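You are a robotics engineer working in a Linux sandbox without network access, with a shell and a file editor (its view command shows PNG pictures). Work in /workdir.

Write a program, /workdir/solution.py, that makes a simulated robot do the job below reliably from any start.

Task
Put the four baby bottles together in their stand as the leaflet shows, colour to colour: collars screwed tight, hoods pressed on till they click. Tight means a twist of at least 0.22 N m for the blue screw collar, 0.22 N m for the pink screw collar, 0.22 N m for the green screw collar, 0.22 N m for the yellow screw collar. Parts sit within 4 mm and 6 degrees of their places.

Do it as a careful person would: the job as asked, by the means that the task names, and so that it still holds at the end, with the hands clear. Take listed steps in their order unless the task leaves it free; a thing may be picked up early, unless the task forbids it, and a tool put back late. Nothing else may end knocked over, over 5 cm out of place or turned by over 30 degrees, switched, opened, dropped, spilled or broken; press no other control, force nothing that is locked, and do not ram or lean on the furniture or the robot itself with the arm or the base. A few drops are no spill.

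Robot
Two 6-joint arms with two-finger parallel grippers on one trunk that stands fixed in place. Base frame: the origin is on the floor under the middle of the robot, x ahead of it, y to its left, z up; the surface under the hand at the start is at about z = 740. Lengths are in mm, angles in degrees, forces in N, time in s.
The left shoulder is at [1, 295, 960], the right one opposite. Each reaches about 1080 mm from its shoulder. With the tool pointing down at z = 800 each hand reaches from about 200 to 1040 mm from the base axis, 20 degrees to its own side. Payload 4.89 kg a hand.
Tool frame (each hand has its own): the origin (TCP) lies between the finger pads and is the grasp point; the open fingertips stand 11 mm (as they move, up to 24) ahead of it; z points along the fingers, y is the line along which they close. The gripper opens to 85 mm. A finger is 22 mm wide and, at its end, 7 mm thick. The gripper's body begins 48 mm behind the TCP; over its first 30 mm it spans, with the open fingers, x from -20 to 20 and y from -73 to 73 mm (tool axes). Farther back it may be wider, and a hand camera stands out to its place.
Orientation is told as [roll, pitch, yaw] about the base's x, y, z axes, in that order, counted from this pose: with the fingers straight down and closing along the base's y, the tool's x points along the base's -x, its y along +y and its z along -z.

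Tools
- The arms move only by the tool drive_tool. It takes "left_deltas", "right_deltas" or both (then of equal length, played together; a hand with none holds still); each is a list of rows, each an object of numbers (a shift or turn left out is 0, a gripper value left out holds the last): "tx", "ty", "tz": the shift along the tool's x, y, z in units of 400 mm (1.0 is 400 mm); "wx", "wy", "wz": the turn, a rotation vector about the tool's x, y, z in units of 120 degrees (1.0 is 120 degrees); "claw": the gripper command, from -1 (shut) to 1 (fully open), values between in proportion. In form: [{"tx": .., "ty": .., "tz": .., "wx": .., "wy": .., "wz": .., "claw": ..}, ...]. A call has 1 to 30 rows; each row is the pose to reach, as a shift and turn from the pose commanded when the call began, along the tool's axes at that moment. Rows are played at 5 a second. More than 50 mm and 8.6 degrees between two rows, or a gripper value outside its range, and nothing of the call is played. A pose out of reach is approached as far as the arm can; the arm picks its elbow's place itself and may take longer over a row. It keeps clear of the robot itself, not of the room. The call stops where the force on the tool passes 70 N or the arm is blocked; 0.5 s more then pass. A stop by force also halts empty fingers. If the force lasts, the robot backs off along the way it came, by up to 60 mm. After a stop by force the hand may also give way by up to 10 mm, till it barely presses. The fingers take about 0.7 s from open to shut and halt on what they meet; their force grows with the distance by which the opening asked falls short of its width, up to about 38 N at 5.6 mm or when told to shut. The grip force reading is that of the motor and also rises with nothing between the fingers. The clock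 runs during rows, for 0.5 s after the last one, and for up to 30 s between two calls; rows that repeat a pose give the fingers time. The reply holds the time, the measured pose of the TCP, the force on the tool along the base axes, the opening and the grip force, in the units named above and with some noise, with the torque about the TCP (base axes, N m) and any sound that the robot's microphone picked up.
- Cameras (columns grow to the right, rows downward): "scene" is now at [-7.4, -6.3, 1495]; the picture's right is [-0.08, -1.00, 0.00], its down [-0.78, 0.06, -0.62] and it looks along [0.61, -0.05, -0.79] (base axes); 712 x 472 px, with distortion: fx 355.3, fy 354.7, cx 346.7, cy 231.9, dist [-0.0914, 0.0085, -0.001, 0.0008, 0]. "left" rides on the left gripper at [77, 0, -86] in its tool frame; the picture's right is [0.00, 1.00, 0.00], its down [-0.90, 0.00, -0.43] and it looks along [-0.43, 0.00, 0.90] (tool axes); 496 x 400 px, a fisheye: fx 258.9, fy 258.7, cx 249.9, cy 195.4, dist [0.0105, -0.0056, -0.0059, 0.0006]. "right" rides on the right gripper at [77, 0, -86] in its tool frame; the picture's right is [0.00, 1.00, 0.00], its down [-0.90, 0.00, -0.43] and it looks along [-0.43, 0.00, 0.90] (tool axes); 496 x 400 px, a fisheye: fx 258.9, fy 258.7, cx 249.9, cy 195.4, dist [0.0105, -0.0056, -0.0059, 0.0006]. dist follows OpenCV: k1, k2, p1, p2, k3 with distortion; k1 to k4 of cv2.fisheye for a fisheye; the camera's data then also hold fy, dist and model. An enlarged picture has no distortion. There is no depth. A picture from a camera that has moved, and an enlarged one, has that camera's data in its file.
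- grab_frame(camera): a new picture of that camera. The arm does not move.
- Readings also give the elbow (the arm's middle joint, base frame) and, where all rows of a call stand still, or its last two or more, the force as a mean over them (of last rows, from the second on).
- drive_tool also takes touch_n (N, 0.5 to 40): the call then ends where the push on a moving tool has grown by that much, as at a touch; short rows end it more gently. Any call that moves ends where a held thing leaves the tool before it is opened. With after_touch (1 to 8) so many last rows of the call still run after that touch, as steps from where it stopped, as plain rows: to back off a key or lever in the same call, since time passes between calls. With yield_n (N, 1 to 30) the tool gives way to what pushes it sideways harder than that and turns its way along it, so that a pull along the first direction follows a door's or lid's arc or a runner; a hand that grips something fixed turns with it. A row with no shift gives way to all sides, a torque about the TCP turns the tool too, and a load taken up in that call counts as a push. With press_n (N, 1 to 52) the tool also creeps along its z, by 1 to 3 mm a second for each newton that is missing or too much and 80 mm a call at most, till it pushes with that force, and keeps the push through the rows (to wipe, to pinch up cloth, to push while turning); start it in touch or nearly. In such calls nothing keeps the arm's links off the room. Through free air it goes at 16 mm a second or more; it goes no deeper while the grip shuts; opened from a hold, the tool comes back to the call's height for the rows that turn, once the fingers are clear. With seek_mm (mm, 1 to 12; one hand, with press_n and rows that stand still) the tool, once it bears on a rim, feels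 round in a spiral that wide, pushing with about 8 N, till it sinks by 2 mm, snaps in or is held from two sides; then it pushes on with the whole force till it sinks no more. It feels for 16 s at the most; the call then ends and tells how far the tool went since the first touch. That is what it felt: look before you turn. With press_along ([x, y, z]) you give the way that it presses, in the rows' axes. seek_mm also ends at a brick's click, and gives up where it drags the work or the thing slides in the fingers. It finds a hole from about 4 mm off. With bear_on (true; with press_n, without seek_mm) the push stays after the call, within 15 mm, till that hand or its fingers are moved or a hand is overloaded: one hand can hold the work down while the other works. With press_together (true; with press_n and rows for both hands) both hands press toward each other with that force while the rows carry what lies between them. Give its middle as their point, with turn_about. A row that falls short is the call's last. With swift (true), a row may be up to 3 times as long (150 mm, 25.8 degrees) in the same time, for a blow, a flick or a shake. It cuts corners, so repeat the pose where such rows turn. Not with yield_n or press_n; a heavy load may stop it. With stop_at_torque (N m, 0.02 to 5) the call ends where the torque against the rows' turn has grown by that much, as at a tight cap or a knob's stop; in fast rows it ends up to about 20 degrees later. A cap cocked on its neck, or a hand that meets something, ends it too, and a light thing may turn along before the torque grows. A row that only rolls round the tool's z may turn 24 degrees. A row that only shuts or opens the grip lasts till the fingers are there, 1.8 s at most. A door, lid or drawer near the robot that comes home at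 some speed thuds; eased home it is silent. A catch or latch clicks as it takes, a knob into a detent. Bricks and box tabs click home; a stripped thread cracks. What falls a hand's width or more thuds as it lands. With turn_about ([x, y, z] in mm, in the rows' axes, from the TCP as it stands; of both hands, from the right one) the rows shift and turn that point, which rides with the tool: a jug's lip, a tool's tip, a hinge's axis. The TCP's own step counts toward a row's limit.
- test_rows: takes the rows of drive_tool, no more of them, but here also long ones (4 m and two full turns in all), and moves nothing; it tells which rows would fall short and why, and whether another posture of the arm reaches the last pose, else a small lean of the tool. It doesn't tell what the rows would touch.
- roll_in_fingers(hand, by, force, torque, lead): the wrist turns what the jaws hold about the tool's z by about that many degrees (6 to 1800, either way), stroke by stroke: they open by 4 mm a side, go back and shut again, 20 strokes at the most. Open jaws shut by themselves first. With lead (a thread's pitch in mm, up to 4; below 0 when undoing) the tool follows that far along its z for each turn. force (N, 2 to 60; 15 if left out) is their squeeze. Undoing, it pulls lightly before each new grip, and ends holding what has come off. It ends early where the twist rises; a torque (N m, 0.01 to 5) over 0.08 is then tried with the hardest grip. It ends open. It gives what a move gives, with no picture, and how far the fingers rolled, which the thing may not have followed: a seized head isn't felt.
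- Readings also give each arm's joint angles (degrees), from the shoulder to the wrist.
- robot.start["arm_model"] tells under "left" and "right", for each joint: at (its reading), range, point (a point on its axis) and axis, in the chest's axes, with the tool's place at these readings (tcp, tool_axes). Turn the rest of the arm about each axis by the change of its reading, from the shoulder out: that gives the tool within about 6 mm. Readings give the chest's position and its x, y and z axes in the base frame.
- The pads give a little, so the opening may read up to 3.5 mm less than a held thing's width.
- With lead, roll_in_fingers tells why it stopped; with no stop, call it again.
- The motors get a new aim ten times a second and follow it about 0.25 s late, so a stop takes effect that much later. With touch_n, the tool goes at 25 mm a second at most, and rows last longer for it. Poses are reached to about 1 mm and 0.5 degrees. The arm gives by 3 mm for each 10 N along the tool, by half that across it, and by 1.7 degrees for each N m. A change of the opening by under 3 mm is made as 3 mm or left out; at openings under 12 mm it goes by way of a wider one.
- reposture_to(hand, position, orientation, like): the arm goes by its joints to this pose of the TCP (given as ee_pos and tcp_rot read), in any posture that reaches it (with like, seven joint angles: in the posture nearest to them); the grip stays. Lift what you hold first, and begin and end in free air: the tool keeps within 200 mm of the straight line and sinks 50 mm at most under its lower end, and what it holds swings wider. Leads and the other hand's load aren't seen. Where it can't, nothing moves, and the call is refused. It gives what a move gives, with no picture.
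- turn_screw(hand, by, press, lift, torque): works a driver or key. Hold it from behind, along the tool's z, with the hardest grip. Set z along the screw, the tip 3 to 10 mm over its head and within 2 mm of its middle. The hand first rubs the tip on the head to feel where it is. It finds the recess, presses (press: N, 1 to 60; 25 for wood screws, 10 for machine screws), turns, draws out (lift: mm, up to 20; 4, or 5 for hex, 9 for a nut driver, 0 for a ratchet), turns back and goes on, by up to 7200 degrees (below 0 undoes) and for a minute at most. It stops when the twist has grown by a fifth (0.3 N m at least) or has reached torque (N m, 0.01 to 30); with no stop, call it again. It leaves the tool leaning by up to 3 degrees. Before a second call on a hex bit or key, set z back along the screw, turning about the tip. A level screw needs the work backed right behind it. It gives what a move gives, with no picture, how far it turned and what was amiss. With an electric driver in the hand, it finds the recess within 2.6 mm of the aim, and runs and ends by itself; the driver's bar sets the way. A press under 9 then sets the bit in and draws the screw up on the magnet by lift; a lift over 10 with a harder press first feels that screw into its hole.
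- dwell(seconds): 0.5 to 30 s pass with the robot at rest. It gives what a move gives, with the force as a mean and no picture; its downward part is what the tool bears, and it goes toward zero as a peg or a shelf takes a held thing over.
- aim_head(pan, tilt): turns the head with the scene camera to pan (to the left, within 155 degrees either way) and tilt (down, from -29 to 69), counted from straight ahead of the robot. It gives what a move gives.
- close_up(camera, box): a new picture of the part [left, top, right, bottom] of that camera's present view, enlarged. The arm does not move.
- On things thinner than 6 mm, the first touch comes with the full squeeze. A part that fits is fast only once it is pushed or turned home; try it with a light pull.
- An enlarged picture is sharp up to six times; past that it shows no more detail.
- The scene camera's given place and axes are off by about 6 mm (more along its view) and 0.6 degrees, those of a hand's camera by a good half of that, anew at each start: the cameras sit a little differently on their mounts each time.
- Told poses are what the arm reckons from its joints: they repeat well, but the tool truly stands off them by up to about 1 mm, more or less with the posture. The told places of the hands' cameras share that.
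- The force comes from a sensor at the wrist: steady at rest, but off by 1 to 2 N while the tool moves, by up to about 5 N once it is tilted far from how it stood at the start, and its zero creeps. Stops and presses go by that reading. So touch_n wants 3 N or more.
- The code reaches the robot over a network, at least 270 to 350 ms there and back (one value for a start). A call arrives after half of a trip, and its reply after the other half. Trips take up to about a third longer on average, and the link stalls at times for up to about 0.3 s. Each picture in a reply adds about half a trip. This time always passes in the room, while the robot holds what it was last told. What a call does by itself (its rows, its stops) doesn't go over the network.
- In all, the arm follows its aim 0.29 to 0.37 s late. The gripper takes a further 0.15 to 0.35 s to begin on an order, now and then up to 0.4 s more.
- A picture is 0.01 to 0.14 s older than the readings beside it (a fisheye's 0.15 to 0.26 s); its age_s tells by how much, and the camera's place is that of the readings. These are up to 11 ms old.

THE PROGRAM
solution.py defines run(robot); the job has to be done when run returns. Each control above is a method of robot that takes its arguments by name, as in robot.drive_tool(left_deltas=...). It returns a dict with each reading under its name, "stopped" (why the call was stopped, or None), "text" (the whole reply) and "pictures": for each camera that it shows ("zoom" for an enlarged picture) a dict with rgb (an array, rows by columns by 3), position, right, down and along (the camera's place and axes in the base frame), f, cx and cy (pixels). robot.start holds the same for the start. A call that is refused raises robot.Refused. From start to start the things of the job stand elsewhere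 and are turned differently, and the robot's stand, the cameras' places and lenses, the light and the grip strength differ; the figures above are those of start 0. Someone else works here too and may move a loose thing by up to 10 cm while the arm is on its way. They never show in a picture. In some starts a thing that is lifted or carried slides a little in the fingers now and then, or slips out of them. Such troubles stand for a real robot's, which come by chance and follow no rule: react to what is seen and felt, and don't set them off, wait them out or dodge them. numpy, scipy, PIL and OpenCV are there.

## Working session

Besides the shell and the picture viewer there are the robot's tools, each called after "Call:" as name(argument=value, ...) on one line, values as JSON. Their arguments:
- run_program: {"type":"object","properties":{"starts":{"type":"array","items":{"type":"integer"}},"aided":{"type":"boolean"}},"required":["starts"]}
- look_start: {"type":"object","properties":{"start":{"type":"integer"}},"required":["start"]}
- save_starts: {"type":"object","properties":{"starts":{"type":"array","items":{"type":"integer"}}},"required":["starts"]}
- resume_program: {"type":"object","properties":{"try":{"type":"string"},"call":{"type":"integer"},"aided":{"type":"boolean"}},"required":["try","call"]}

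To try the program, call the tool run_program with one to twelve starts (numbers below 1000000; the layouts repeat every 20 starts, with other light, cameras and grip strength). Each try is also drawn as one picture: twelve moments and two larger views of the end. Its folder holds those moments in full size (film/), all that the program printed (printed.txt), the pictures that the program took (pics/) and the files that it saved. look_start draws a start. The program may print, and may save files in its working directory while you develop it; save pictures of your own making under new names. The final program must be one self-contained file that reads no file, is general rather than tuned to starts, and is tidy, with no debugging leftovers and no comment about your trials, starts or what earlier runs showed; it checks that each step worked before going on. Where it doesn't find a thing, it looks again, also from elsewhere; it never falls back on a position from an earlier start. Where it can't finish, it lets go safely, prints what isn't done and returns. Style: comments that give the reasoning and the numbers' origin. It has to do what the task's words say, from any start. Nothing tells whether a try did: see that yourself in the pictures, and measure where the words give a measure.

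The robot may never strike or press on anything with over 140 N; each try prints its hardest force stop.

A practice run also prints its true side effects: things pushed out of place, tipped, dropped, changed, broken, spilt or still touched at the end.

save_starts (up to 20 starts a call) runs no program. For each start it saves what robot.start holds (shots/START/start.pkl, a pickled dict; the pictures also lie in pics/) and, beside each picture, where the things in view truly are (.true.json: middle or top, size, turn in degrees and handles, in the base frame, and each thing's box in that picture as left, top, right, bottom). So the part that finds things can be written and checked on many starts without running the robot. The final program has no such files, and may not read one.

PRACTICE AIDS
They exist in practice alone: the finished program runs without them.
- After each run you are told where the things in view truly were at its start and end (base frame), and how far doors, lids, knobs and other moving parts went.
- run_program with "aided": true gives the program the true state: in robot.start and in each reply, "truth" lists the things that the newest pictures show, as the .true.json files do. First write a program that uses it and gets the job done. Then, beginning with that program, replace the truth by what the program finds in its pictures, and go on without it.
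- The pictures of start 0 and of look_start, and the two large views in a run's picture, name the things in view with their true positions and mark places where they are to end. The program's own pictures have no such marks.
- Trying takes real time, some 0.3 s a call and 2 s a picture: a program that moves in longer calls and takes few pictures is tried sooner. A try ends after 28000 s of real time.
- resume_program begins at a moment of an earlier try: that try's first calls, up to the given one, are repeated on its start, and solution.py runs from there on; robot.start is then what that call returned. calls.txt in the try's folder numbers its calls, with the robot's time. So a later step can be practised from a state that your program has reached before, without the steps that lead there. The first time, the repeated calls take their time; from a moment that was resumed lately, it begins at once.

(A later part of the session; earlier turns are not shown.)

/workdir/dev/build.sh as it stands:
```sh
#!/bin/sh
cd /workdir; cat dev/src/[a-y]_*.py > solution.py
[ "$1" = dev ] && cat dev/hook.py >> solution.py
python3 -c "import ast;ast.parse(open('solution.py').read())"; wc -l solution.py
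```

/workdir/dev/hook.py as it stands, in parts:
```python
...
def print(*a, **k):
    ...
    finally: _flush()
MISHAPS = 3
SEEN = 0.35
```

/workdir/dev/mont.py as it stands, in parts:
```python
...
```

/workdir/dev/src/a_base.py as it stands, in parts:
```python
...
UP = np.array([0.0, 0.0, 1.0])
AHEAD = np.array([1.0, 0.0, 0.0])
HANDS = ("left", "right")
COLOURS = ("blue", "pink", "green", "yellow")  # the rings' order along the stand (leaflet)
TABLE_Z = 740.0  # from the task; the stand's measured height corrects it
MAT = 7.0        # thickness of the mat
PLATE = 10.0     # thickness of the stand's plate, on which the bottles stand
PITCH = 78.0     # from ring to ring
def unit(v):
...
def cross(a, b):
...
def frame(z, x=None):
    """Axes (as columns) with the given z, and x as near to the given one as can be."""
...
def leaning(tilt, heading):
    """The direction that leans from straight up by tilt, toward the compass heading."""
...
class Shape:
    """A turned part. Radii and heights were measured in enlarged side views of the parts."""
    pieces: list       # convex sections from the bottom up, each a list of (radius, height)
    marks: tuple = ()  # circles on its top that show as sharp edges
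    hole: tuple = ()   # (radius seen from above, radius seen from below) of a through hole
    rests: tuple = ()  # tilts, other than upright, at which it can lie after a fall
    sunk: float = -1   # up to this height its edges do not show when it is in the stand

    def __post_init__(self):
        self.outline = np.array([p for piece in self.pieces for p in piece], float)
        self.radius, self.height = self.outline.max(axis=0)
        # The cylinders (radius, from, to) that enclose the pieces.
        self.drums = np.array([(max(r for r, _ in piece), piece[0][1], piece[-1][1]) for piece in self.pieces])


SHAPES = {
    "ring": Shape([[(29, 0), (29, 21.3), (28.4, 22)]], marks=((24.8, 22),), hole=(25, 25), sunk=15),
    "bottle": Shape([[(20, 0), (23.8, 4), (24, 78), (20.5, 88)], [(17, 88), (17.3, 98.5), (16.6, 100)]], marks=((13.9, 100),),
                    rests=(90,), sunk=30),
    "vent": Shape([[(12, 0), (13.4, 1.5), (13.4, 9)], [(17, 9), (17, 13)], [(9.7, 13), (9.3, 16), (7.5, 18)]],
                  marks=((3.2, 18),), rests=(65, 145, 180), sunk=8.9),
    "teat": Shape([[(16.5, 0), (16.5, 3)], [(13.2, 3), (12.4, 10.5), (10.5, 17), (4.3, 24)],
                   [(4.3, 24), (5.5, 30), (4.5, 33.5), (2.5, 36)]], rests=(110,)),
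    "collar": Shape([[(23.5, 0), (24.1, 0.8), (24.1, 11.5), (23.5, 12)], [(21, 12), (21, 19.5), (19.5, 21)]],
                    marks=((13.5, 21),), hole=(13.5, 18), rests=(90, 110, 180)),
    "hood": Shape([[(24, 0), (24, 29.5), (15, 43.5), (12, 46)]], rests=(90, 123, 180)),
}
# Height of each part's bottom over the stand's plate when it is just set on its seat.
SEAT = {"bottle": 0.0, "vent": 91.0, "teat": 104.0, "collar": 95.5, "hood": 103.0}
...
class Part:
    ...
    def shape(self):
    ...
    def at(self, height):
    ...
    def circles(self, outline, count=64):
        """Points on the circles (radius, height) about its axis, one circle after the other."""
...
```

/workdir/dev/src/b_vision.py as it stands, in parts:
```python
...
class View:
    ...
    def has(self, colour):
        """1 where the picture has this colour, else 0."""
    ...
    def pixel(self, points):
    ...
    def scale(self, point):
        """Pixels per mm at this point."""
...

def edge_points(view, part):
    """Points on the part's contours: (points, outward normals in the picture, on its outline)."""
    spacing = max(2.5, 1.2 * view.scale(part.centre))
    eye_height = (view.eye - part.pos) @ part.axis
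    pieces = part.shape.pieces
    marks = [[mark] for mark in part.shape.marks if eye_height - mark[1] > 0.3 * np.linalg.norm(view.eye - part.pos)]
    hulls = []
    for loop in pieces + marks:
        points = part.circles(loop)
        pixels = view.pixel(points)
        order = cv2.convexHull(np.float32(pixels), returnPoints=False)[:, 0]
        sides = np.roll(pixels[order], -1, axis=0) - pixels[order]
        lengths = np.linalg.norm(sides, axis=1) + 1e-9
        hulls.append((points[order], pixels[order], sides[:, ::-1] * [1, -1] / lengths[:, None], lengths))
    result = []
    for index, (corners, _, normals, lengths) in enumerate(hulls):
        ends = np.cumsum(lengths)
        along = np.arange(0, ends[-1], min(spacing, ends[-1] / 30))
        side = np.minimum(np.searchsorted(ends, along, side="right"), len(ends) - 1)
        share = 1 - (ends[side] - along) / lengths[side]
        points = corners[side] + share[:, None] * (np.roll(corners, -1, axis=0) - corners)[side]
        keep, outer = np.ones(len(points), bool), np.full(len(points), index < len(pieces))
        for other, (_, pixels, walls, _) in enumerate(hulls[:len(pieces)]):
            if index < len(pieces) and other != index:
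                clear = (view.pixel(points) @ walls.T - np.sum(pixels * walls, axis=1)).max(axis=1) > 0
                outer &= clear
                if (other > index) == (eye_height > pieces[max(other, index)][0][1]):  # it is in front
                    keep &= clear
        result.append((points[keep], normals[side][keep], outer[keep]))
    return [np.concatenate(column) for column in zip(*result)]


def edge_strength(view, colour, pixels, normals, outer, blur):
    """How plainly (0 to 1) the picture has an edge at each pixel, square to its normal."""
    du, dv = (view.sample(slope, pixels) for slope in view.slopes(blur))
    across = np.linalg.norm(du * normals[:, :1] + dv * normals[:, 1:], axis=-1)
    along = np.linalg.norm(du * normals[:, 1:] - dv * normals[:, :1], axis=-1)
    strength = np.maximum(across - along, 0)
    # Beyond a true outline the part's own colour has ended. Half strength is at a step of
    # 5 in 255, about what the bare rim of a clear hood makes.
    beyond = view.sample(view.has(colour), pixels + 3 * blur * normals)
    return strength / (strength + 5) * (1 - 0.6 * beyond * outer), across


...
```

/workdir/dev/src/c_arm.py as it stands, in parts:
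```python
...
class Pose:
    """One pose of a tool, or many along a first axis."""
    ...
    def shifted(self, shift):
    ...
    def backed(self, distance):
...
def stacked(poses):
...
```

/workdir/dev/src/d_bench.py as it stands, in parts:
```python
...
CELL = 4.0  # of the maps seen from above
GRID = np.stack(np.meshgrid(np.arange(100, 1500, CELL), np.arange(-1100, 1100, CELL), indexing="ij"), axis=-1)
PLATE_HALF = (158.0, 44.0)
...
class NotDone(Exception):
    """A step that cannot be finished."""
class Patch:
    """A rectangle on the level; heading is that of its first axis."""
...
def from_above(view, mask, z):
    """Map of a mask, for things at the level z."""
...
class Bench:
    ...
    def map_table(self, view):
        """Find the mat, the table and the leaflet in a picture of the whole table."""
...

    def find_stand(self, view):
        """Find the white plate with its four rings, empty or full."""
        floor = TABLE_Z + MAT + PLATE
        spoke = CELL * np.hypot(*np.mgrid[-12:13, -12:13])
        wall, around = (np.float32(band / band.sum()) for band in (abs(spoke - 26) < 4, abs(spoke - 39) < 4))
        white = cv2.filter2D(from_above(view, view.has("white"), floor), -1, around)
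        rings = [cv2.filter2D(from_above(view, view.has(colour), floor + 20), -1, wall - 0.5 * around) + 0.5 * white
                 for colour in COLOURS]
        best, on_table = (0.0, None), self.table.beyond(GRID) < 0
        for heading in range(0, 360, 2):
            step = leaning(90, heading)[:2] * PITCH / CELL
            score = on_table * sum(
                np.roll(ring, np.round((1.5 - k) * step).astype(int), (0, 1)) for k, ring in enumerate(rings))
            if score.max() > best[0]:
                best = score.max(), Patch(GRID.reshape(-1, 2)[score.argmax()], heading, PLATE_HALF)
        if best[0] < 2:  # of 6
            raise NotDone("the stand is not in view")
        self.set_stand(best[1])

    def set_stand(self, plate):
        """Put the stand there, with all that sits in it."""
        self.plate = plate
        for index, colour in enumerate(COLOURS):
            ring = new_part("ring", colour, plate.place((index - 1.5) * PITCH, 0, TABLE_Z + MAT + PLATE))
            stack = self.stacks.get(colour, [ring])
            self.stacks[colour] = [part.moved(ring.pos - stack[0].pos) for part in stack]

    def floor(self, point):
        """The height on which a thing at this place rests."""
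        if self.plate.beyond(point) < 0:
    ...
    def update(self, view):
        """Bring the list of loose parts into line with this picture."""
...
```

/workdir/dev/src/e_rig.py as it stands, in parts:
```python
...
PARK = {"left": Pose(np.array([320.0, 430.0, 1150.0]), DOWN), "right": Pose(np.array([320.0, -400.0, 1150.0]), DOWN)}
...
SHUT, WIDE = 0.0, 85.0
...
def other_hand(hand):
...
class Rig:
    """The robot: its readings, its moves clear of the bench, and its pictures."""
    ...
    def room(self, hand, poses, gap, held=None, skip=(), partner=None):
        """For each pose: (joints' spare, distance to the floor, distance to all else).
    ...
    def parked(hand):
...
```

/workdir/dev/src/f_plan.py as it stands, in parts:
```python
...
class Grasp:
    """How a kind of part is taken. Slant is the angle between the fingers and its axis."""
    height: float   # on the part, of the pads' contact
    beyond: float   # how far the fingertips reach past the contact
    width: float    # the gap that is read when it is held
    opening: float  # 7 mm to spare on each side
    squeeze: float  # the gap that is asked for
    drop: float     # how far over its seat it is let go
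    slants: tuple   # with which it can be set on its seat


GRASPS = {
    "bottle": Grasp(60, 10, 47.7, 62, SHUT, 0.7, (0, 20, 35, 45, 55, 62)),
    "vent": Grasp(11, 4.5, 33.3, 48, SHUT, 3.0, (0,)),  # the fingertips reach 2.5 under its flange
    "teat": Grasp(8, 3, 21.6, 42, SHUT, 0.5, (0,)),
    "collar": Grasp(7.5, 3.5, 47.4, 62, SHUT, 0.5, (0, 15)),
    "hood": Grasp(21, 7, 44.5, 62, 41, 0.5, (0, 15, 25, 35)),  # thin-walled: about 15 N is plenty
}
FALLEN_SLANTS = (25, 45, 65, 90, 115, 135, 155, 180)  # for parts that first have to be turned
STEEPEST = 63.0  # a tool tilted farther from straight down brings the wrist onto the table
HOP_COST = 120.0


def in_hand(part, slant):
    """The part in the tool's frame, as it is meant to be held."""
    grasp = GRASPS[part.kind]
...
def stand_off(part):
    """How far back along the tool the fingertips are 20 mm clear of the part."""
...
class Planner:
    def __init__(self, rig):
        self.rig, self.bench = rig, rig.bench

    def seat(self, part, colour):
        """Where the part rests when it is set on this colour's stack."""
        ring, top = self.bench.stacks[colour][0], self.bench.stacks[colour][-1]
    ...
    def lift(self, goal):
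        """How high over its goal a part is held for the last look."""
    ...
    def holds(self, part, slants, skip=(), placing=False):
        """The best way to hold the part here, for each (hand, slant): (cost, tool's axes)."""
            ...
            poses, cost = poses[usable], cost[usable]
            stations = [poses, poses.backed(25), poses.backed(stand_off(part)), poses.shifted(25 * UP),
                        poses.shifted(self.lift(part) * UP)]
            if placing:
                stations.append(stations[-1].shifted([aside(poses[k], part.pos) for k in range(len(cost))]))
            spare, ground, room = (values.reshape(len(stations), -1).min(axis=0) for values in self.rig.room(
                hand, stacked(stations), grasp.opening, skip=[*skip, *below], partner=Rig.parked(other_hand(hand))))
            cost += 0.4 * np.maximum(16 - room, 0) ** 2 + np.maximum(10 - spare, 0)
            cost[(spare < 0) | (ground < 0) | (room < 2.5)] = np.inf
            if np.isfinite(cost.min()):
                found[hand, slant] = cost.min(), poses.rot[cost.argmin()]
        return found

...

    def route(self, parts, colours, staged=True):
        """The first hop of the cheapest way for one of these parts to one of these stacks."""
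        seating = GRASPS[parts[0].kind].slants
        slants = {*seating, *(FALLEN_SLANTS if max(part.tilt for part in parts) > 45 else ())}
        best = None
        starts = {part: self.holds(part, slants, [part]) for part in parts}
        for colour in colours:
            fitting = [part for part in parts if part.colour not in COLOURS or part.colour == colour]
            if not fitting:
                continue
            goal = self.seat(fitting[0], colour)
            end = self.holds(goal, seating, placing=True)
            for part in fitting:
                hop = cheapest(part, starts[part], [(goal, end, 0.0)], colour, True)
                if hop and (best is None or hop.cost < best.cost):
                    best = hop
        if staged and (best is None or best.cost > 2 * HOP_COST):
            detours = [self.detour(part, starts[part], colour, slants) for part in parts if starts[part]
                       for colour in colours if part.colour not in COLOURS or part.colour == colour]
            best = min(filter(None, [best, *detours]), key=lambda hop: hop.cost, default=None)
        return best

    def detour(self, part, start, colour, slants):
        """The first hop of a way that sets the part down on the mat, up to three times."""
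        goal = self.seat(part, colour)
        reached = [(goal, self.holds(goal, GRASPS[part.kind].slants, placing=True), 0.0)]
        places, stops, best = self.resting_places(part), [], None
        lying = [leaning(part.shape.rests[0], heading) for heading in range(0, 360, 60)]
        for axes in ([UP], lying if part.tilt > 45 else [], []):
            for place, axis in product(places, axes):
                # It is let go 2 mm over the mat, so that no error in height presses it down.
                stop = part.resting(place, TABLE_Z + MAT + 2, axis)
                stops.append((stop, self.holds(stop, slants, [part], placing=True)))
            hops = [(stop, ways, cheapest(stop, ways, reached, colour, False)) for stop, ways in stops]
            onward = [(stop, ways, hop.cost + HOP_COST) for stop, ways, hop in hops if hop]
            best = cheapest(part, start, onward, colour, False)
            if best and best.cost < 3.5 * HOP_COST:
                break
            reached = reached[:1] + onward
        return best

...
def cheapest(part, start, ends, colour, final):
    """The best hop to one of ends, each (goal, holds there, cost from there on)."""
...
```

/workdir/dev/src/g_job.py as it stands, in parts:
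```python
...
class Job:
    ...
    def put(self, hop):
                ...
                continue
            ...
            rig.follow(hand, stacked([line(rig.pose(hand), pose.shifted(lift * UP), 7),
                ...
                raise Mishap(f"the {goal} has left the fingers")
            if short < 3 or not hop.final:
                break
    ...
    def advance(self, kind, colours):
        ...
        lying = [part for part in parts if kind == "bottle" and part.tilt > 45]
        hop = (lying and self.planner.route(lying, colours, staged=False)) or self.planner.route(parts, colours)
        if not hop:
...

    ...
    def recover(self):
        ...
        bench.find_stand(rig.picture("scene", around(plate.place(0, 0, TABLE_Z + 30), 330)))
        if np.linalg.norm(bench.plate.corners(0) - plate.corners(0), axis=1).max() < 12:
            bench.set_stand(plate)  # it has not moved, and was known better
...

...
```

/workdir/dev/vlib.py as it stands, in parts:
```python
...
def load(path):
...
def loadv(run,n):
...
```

View /workdir/dev/v.png

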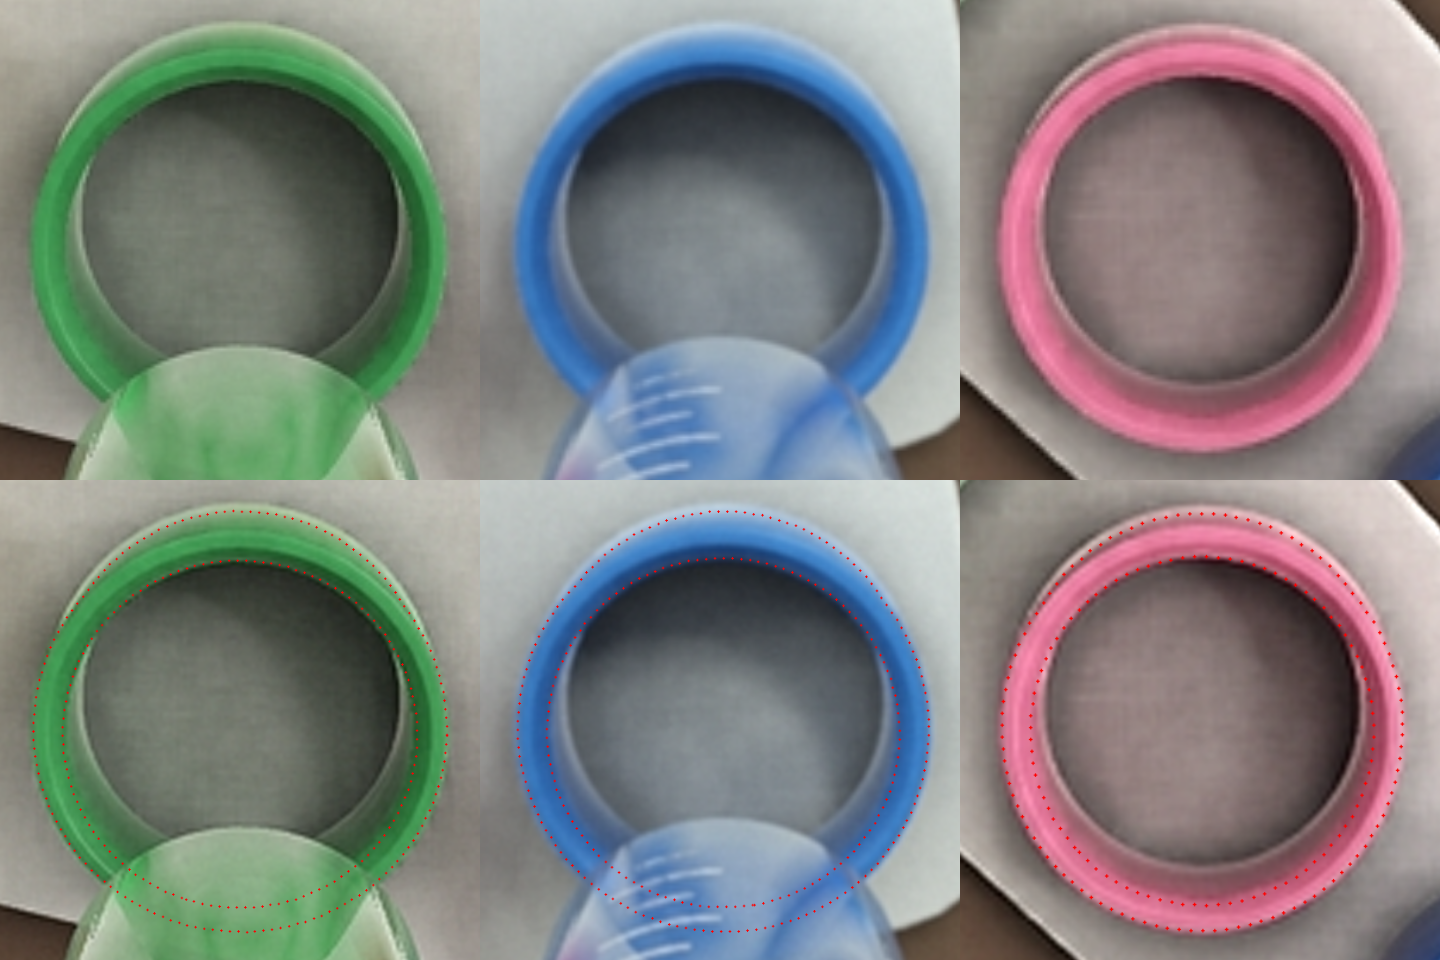

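```bash
cd /workdir; python3 - <<'EOF'
s=open('dev/src/a_base.py').read()
a=s.index('SHAPES = {'); b=s.index("# Height of each part's bottom")
s=s[:a]+'''SHAPES = {
    "ring": Shape([[(29, 0), (29, 22)]], marks=((29, 22, 0), (24.7, 19, 0)), hole=(25, 25), sunk=15),
    "bottle": Shape([[(20, 0), (24, 3.8), (24.2, 77.6), (20.8, 88)], [(17.2, 88.8), (17.4, 98.4), (16.9, 100)]],
                    marks=((14.1, 100, 0), (24.2, 71, 90), (24.2, 77.4, 85)), rests=(90,), sunk=30),
    "vent": Shape([[(12, 0), (13.4, 1.5), (13.4, 9)], [(16.9, 9), (16.9, 12.6)], [(9.4, 13), (9.2, 16), (7.7, 18)]],
                  marks=((3.15, 18, 0),), rests=(65, 145, 180), sunk=8.9),
    "teat": Shape([[(16.8, 0), (16.9, 2), (16, 3)], [(13.3, 3), (12.2, 10.4), (11.1, 17.6), (4.3, 24)],
                   [(4.3, 24), (5.6, 30.4), (4.7, 34), (2.5, 36)]], marks=((11.1, 17.6, 60),), rests=(110,)),
    "collar": Shape([[(23.5, 0), (24.1, 0.8), (24.1, 11.5), (23.5, 12)], [(21, 12), (21, 19.5), (19.5, 21)]],
                    marks=((13.5, 21, 0),), hole=(13.5, 18), rests=(90, 110, 180)),
    "hood": Shape([[(24, 0), (24, 29.5), (15, 43.5), (12, 46)]], rests=(90, 123, 180)),
}
'''+s[b:]
s=s.replace("    marks: tuple = ()  # circles on its top that show as sharp edges","    marks: tuple = ()  # circles that show as edges: (radius, height, slope of the surface there)")
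open('dev/src/a_base.py','w').write(s)
s=open('dev/src/b_vision.py').read()
a=s.index('def edge_points'); b=s.index('def edge_strength')
s=s[:a]+'''def edge_points(view, part):
    """Points on the part's contours: (points, outward normals in the picture, on its outline)."""
    spacing = max(2.5, 1.2 * view.scale(part.centre))
    eye_height = (view.eye - part.pos) @ part.axis
    pieces = part.shape.pieces
    loops = pieces + [[mark[:2]] for mark in part.shape.marks]
    hulls = []
    for loop in loops:
        points = part.circles(loop)
        pixels = view.pixel(points)
        order = cv2.convexHull(np.float32(pixels), returnPoints=False)[:, 0]
        sides = np.roll(pixels[order], -1, axis=0) - pixels[order]
        lengths = np.linalg.norm(sides, axis=1) + 1e-9
        hulls.append((points[order], pixels[order], sides[:, ::-1] * [1, -1] / lengths[:, None], lengths))
    result = []
    for index, (corners, _, normals, lengths) in enumerate(hulls):
        ends = np.cumsum(lengths)
        along = np.arange(0, ends[-1], min(spacing, ends[-1] / 30))
        side = np.minimum(np.searchsorted(ends, along, side="right"), len(ends) - 1)
        share = 1 - (ends[side] - along) / lengths[side]
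        points = corners[side] + share[:, None] * (np.roll(corners, -1, axis=0) - corners)[side]
        keep, outer = np.ones(len(points), bool), np.full(len(points), index < len(pieces))
        if index >= len(pieces):  # a mark shows only where its surface faces the camera
            radius, height, slope = part.shape.marks[index - len(pieces)]
            facing = np.sin(np.radians(slope)) * (points - part.at(height)) / radius + np.cos(np.radians(slope)) * part.axis
            keep = facing @ unit(view.eye - part.at(height)) > 0.2
        for piece, (_, pixels, walls, _) in zip(pieces, hulls):
            low, high = piece[0][1], piece[-1][1]
            if piece is not loops[index]:
                clear = (view.pixel(points) @ walls.T - np.sum(pixels * walls, axis=1)).max(axis=1) > 0
                outer &= clear
                if loops[index][-1][1] <= low < eye_height or loops[index][0][1] >= high > eye_height:
                    keep &= clear  # that piece is in front
        result.append((points[keep], normals[side][keep], outer[keep]))
    return [np.concatenate(column) for column in zip(*result)]


'''+s[b:]
s=s.replace("facing = np.sin(np.radians(slope)) * (points - part.at(height)) / radius + np.cos(np.radians(slope)) * part.axis\n            keep = facing @ unit(view.eye - part.at(height)) > 0.2",
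"outward, _, upward = leaning(slope, 0)\n            facing, sight = outward * (points - part.at(height)) / radius + upward * part.axis, view.eye - points\n            keep = np.sum(facing * sight, axis=1) > 0.12 * np.linalg.norm(sight, axis=1)")
open('dev/src/b_vision.py','w').write(s)
EOF
for k in bottle teat ring; do timeout 500 python3 dev/bundle.py $k '013*' '012_start9' 2>&1 | tail -n +2 | grep -v creases; done
cat > dev/why.py <<'EOF'
"""why.py RUN N KIND [colour] : planner's view of the bench after picture N"""
exec(open('/workdir/dev/vlib.py').read())
class Fake:
    Refused=KeyError
    def __init__(s,r): s.start=r
def job(run,n):
    v=loadv(run,n); r=pickle.load(open('/workdir/shots/0/start.pkl','rb'))
    for h in HANDS: r[h+'_ee_pos']=PARK[h].pos
    j=Job(Fake(r)); j.bench.__dict__.update(v.bench.__dict__); j.bench.loose=v.after; return j,v
def why(j,part,slants):
    pl=j.planner; grasp=GRASPS[part.kind]
    spins = Rotation.from_rotvec(np.radians(np.arange(0, 360, 15))[:, None] * part.axis).as_matrix()
    level = frame(part.axis, UP if part.tilt > 1 else AHEAD)
    for hand,slant in product(HANDS,slants):
        held=in_hand(part,slant); rots = spins @ level @ frame(held.axis, cross([0, 1, 0], held.axis)).T
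        rots=rots[(-rots[:,2,2]>np.cos(np.radians(STEEPEST)))&(abs(rots[:,2,1])<.42)]
        if not len(rots): continue
        poses = Pose(part.pos - rots @ held.pos, rots)
        stations = [poses, poses.backed(25), poses.backed(stand_off(part)), poses.shifted(25 * UP), poses.shifted(pl.lift(part) * UP)]
        sp,g,r=(v.reshape(5,-1).min(0) for v in j.rig.room(hand,stacked(stations),grasp.opening,skip=[part],partner=Rig.parked(other_hand(hand))))
        k=np.argmax(np.minimum(np.minimum(sp,g),r)); print('  ',hand,slant,'best',sp[k].round(1),g[k].round(1),r[k].round(1),'max',sp.max().round(1),g.max().round(1),r.max().round(1))
if __name__=='__main__':
    j,v=job(sys.argv[1],int(sys.argv[2])); b=j.bench; print('leaflet',b.leaflet.centre,b.leaflet.heading,'mat',b.mat.centre,b.mat.half,'table',b.table.centre,b.table.half)
    for p in b.loose:
        if p.kind==sys.argv[3] and (len(sys.argv)<5 or p.colour==sys.argv[4]):
            print(p,p.centre,p.axis); sl={*GRASPS[p.kind].slants,*(FALLEN_SLANTS if p.tilt>45 else ())}; why(j,p,sorted({k*s for s in sl for k in(1,-1)}))
EOF
python3 dev/why.py 013_start12 49 vent; python3 dev/why.py 013_start4 31 bottle;  python3 dev/sv.py 013_start4 30:b 31:b
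```

```text
[[(20.0, 0.0), (23.94, 3.88), (24.19, 77.8), (20.84, 88.03)], [(17.24, 89.69), (17.44, 98.45), (16.93, 100.04)], [(14.07, 99.96)], [(24.19, 71.36)], [(23.84, 76.95)]] [ 0.47 -0.34  0.41 -0.1   0.02  0.11  0.   -0.09] med 0.10004813690145259
 loop 0 trust 0.71
 loop 1 trust 0.67
 loop 2 trust 0.56
 loop 3 trust 0.80
 loop 4 trust 0.77
[[(16.83, 0.03), (16.89, 1.63), (16.0, 3.0)], [(13.34, 2.76), (12.2, 10.4), (11.13, 17.54), (4.3, 24.0)], [(4.2, 24.08), (5.74, 30.85), (4.63, 34.08), (2.5, 36.0)], [(11.11, 17.75)]] [ 0.52 -0.07] med 0.07574198744089264
 loop 0 trust 0.85
 loop 1 trust 0.59
 loop 2 trust 0.57
 loop 3 trust 0.65
[[(29.0, 0.0), (29.1, 22.06)], [(29.15, 22.0)], [(24.44, 19.36)]] [ 0.36 -0.38  0.19  0.05  0.75  0.01  0.01 -0.02] med 0.1908858363966427
 loop 0 trust 0.63
 loop 1 trust 0.59
 loop 2 trust 0.62
leaflet [765.73  -8.72] 5 mat [462.   8.] [180. 406.] table [638.   8.] [394. 592.]
vent [299.66 206.73 756.  ] [0. 0. 1.]
   left 0 best 6.0 8.0 55.7 max 6.0 8.0 60.0
   right 0 best 42.4 8.0 43.5 max 42.4 8.0 43.5
vent [ 481.49 -408.58  752.92] [ 0.01 -0.41  0.91]
   left 0 best -47.7 1.3 -4.6 max -47.7 8.3 -4.6
   right 0 best 24.4 1.3 -72.9 max 24.4 8.3 -72.9
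leaflet [840.  11.] 0 mat [510.  12.] [180. 410.] table [690.  12.] [398. 596.]
blue bottle [769.19 267.99 764.  ] [1. 0. 0.]
   left -135 best 38.6 3.3 0.8 max 44.3 11.9 0.8
   left -115 best 49.0 4.8 0.7 max 53.2 13.5 0.7
   left -90 best 50.0 7.7 0.3 max 58.4 16.5 0.3
   left -65 best 13.4 4.8 -11.5 max 13.4 13.5 -11.5
   left -62 best 7.7 4.5 -11.9 max 7.7 13.2 -11.9
   left -55 best -5.3 3.9 -12.9 max -5.3 12.6 -12.9
   left -45 best -22.8 3.3 -14.5 max -22.8 12.0 -14.5
   left -35 best -38.7 3.0 -16.3 max -38.7 11.6 -16.3
   left 35 best -38.7 -5.3 -16.3 max -38.7 -5.3 -16.3
   left 45 best -22.8 3.3 -14.5 max -22.8 12.0 -14.5
   left 55 best -5.3 3.9 -12.9 max -5.3 12.6 -12.9
   left 62 best -2.4 4.5 -11.9 max -0.9 13.2 -11.9
   left 65 best -2.9 4.8 -11.5 max -0.7 13.5 -11.5
   left 90 best -8.1 7.7 0.3 max -5.2 16.5 0.3
   left 115 best -10.5 13.5 -2.5 max -10.5 13.5 0.7
   left 135 best -4.7 3.3 0.8 max -4.7 12.0 0.8
   right -135 best -1.9 3.3 0.8 max 16.6 11.9 0.8
   right -115 best -2.3 13.5 -2.5 max 10.5 13.5 0.7
   right -90 best -11.6 7.7 -9.8 max -11.6 16.5 0.3
   right -65 best -48.0 4.8 -35.7 max -48.0 13.5 -17.0
   right -62 best -53.0 4.5 -46.5 max -53.0 13.2 -19.0
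   right -55 best -64.7 3.9 -61.1 max -64.7 12.6 -26.4
   right -45 best -81.4 3.3 -67.7 max -81.4 12.0 -42.5
   right -35 best -97.7 3.0 -70.4 max -97.7 11.6 -63.9
   right 35 best -97.7 -5.3 -70.4 max -97.7 -5.3 -63.9
   right 45 best -81.4 3.3 -67.7 max -81.4 12.0 -42.5
   right 55 best -64.7 3.9 -61.1 max -64.7 12.6 -26.4
   right 62 best -53.0 4.5 -46.5 max -53.0 13.2 -19.0
   right 65 best -48.0 4.8 -35.7 max -48.0 13.5 -17.0
   right 90 best -11.6 7.7 -19.6 max -11.6 16.5 0.3
   right 115 best -2.3 13.5 -2.5 max 10.5 13.5 0.7
   right 135 best -1.9 3.3 0.8 max 16.6 12.0 0.8
```

View /workdir/dev/v.png

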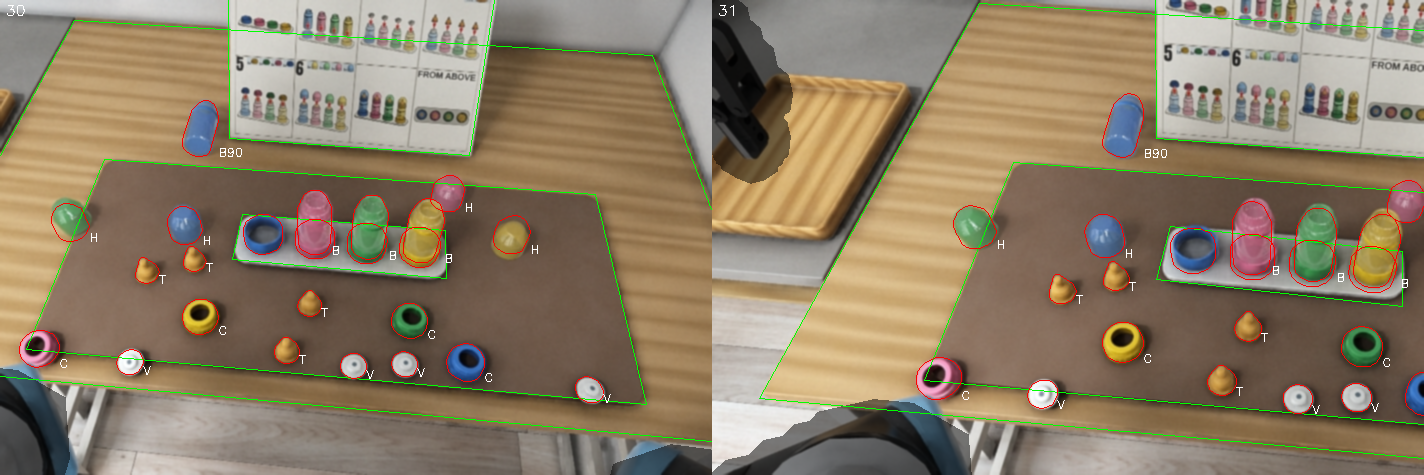

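```bash
cd /workdir; python3 - <<'EOF'
s=open('dev/src/a_base.py').read()
s=s.replace("(24.7, 19, 0)","(24.5, 19.3, 0)").replace("(24.2, 71, 90), (24.2, 77.4, 85)","(24.2, 71.3, 90), (24.1, 77.3, 85)")
open('dev/src/a_base.py','w').write(s)

s=open('dev/src/f_plan.py').read()
a=s.index('GRASPS = {'); b=s.index("STEEPEST =")
s=s[:a]+'''GRASPS = {
    "bottle": Grasp(60, 10, 47.7, 59, SHUT, 0.7, (0, 20, 35, 45, 55, 62)),
    "vent": Grasp(11, 4.5, 33.3, 45, SHUT, 3.0, (0,)),  # the fingertips reach 2.5 under its flange
    "teat": Grasp(8, 3, 24.5, 39, 23, 0.5, (0,)),  # a hard grip squashes it oval, and it no longer fits
    "collar": Grasp(7.5, 3.5, 47.4, 59, SHUT, 0.5, (0, 15)),
    "hood": Grasp(21, 7, 44.5, 59, 41, 0.5, (0, 15, 25, 35)),  # thin-walled: about 15 N is plenty
}
LEANING_SLANTS = (12, 25, 35)                 # for parts that are first set down somewhere better
FALLEN_SLANTS = (45, 65, 90, 115, 135, 155, 180)  # and that have to be turned on the way
'''+s[b:]
s=s.replace("opening: float  # 7 mm to spare on each side","opening: float  # 5.5 mm to spare on each side")
s=s.replace('''        self.rig, self.bench = rig, rig.bench

''','''        self.rig, self.bench = rig, rig.bench
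        self.margin = MARGINS[0]

''')
s=s.replace("HOP_COST = 120.0\n","HOP_COST = 120.0\n# The least room around a grasp. The model of the hand errs on the large side by some mm,\n# and the last stretch is felt, so less is tried where there is no other way.\nMARGINS = (2.5, -1.5, -5.0)\n")
s=s.replace("(ground < 0) | (room < 2.5)]","(ground < min(self.margin / 2, 0)) | (room < self.margin)]")
a=s.index('    def route(self'); b=s.index("    def detour(")
s=s[:a]+'''    def route(self, parts, colours):
        """The first hop of the cheapest way for one of these parts to one of these stacks."""
        pairs = [(part, colour) for part in parts for colour in colours if part.colour in (colour, "white", "amber")]
        for self.margin in MARGINS:
            hops = list(filter(None, (self.direct(part, colour) for part, colour in pairs)))
            if min((hop.cost for hop in hops), default=np.inf) > 2 * HOP_COST:
                hops += filter(None, (self.detour(part, colour) for part, colour in dict(pairs).items()))
            if hops:
                return min(hops, key=lambda hop: hop.cost)
        return None

    def direct(self, part, colour):
        goal, slants = self.seat(part, colour), GRASPS[part.kind].slants
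        ends = [(goal, self.holds(goal, slants, [part], placing=True), 0.0)]
        return cheapest(part, self.holds(part, slants, [part]), ends, colour, True)

'''+s[b:]
s=s.replace('''    def detour(self, part, start, colour, slants):
        """The first hop of a way that sets the part down on the mat, up to three times."""
        goal = self.seat(part, colour)
        reached = [(goal, self.holds(goal, GRASPS[part.kind].slants, placing=True), 0.0)]
''','''    def detour(self, part, colour):
        """The first hop of a way that sets the part down on the mat, up to three times."""
        goal, seating = self.seat(part, colour), GRASPS[part.kind].slants
        slants = {*seating, *LEANING_SLANTS, *(FALLEN_SLANTS if part.tilt > 45 else ())}
        start = self.holds(part, slants, [part])
        if not start:
            return None
        reached = [(goal, self.holds(goal, seating, [part], placing=True), 0.0)]
''')
open('dev/src/f_plan.py','w').write(s)

s=open('dev/src/g_job.py').read()
s=s.replace("hop = (lying and self.planner.route(lying, colours, staged=False)) or self.planner.route(parts, colours)","hop = self.planner.route(lying, colours) or self.planner.route(parts, colours)")
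s=s.replace("if short < 3 or not hop.final:","if short < 4.2 or not hop.final:")
open('dev/src/g_job.py','w').write(s)

s=open('dev/src/d_bench.py').read()
a=s.index('    def find_stand('); b=s.index("    def set_stand(")
s=s[:a]+'''    def find_stand(self, view):
        """Find the white plate with its four rings, empty or full."""
        floor = TABLE_Z + MAT + PLATE
        plain = from_above(view, view.has("white") - view.has("mat") - view.has("wood"), floor - 3)
        offsets = CELL * np.moveaxis(np.mgrid[-45:46, -45:46], 0, -1)
        spoke = np.linalg.norm(offsets, axis=-1)

        def contrast(image, inner, outer):
            return cv2.filter2D(image, -1, np.float32(inner / inner.sum() - outer / outer.sum()))

        rings = [contrast(from_above(view, view.has(colour), floor + 20), abs(spoke - 26) < 4, abs(spoke - 39) < 4)
                 for colour in COLOURS]
        best, on_table = (0.0, None), self.table.beyond(GRID) < 0
        for heading in range(0, 180, 2):
            # The plate's border tells where it is, the rings' colours which way round.
            beyond = Patch((0, 0), heading, PLATE_HALF).beyond(offsets)
            border = contrast(plain, abs(beyond + 5) < 5, abs(beyond - 5) < 5)
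            for way in (heading, heading + 180):
                step = leaning(90, way)[:2] * PITCH / CELL
                score = on_table * (border + 0.2 * sum(
                    np.roll(ring, np.round((1.5 - k) * step).astype(int), (0, 1)) for k, ring in enumerate(rings)))
                if score.max() > best[0]:
                    best = score.max(), Patch(GRID.reshape(-1, 2)[score.argmax()], way, PLATE_HALF)
        if best[0] < 0.8:  # of 2.8
            raise NotDone("the stand is not in view")
        self.set_stand(best[1])
        return best[0]

'''+s[b:]
open('dev/src/d_bench.py','w').write(s)
EOF
cat > dev/t10.py <<'EOF'
exec(open('/workdir/dev/vlib.py').read())
for run in sys.argv[1:]:
  for f in sorted(glob.glob(f'/workdir/runs/{run}/v*.pk')):
    n=int(f[-6:-3]); d=pickle.load(open(f,'rb'))
    if (d['name']=='scene' and n>3 and not d['drawn'] and len(d['after'])==len(d['bench']['loose']) and all((a['pos']==b['pos']).all() for a,b in zip(d['after'],d['bench']['loose']))) or n in(1,5,9):
        v=loadv(f.split('/')[-2],n); b=v.bench
        if n==1: b.map_table(v)
        t=time.time(); s=b.find_stand(v); st=[t for t in v.truth if 'stand' in t['name']][0]; print(f[14:],d['name'],'%.2f'%s,b.plate.centre-st['centre'][:2],b.plate.heading,len(b.seated),'%.1fs'%(time.time()-t))
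EOF
python3 dev/t10.py '01[23]*'
```

```text
012_start14/v001.pk scene 1.44 [-4.  6.] 270 4 1.0s
012_start14/v005.pk left 2.16 [-4.  2.] 270 4 1.0s
012_start14/v009.pk right 2.12 [ 0. -2.] 270 4 0.9s
012_start14/v032.pk scene 1.59 [-4.  2.] 270 5 0.9s
012_start14/v047.pk scene 1.56 [-4.  2.] 270 5 1.0s
012_start14/v068.pk scene 1.53 [-4.  2.] 270 5 0.9s
012_start14/v075.pk scene 1.56 [-4.  2.] 270 5 1.0s
012_start9/v001.pk scene 1.43 [-28. -10.] 270 4 0.9s
012_start9/v005.pk left 2.16 [ 0. -2.] 270 4 0.9s
012_start9/v009.pk right 2.14 [0. 2.] 270 4 0.9s
012_start9/v025.pk scene 1.46 [-4.  2.] 272 5 1.0s
012_start9/v035.pk scene 1.43 [-4.  2.] 270 6 0.9s
012_start9/v040.pk scene 1.43 [-4.  2.] 272 6 0.9s
012_start9/v045.pk scene 1.43 [-4.  2.] 272 6 0.9s
013_start12/v001.pk scene 1.68 [-2.  2.] 270 4 0.9s
013_start12/v005.pk left 2.18 [2. 6.] 270 4 0.9s
013_start12/v009.pk right 2.08 [-2. -2.] 270 4 0.9s
013_start12/v050.pk scene 1.54 [-2.  2.] 270 10 0.9s
013_start12/v055.pk scene 1.54 [-2.  2.] 270 10 0.9s
013_start12/v060.pk scene 1.54 [-2.  2.] 270 10 0.9s
013_start12/v065.pk scene 1.54 [-2.  2.] 270 10 0.9s
013_start14/v001.pk scene 1.44 [-4.  6.] 270 4 0.9s
013_start14/v005.pk left 2.13 [-4.  2.] 270 4 0.9s
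013_start14/v009.pk right 2.12 [ 0. -2.] 270 4 0.9s
013_start14/v073.pk scene 1.52 [-4.  2.] 270 13 0.9s
013_start14/v081.pk scene 1.52 [-4.  2.] 270 13 1.0s
013_start14/v089.pk scene 1.51 [-4.  2.] 270 13 1.0s
013_start14/v097.pk scene 1.54 [-4.  2.] 270 13 1.0s
013_start4/v001.pk scene 1.70 [ 0. 14.] 270 4 1.0s
013_start4/v005.pk left 2.11 [4. 2.] 270 4 0.9s
013_start4/v009.pk right 2.20 [ 0. -2.] 270 4 1.0s
013_start4/v030.pk scene 1.59 [0. 2.] 270 7 1.0s
013_start4/v033.pk scene 1.60 [0. 2.] 270 7 1.0s
013_start4/v036.pk scene 1.59 [0. 2.] 270 7 1.0s
013_start4/v039.pk scene 1.59 [0. 2.] 270 7 0.9s
```

```bash
cd /workdir; sed -i 's/axis=1).max() < 12:/axis=1).max() < 15:/' dev/src/g_job.py; sed -i 's/^MISHAPS = 3/MISHAPS = 4/' dev/hook.py; python3 dev/t6.py 4 2>&1 | tail -3; dev/build.sh dev
```

```text
    h=(ly and j.planner.route(ly,j.lacking(kind),False)) or j.planner.route(parts,j.lacking(kind))
              ~~~~~~~~~~~~~~~^^^^^^^^^^^^^^^^^^^^^^^^^^
TypeError: Planner.route() takes 3 positional arguments but 4 were given
1843 solution.py
```

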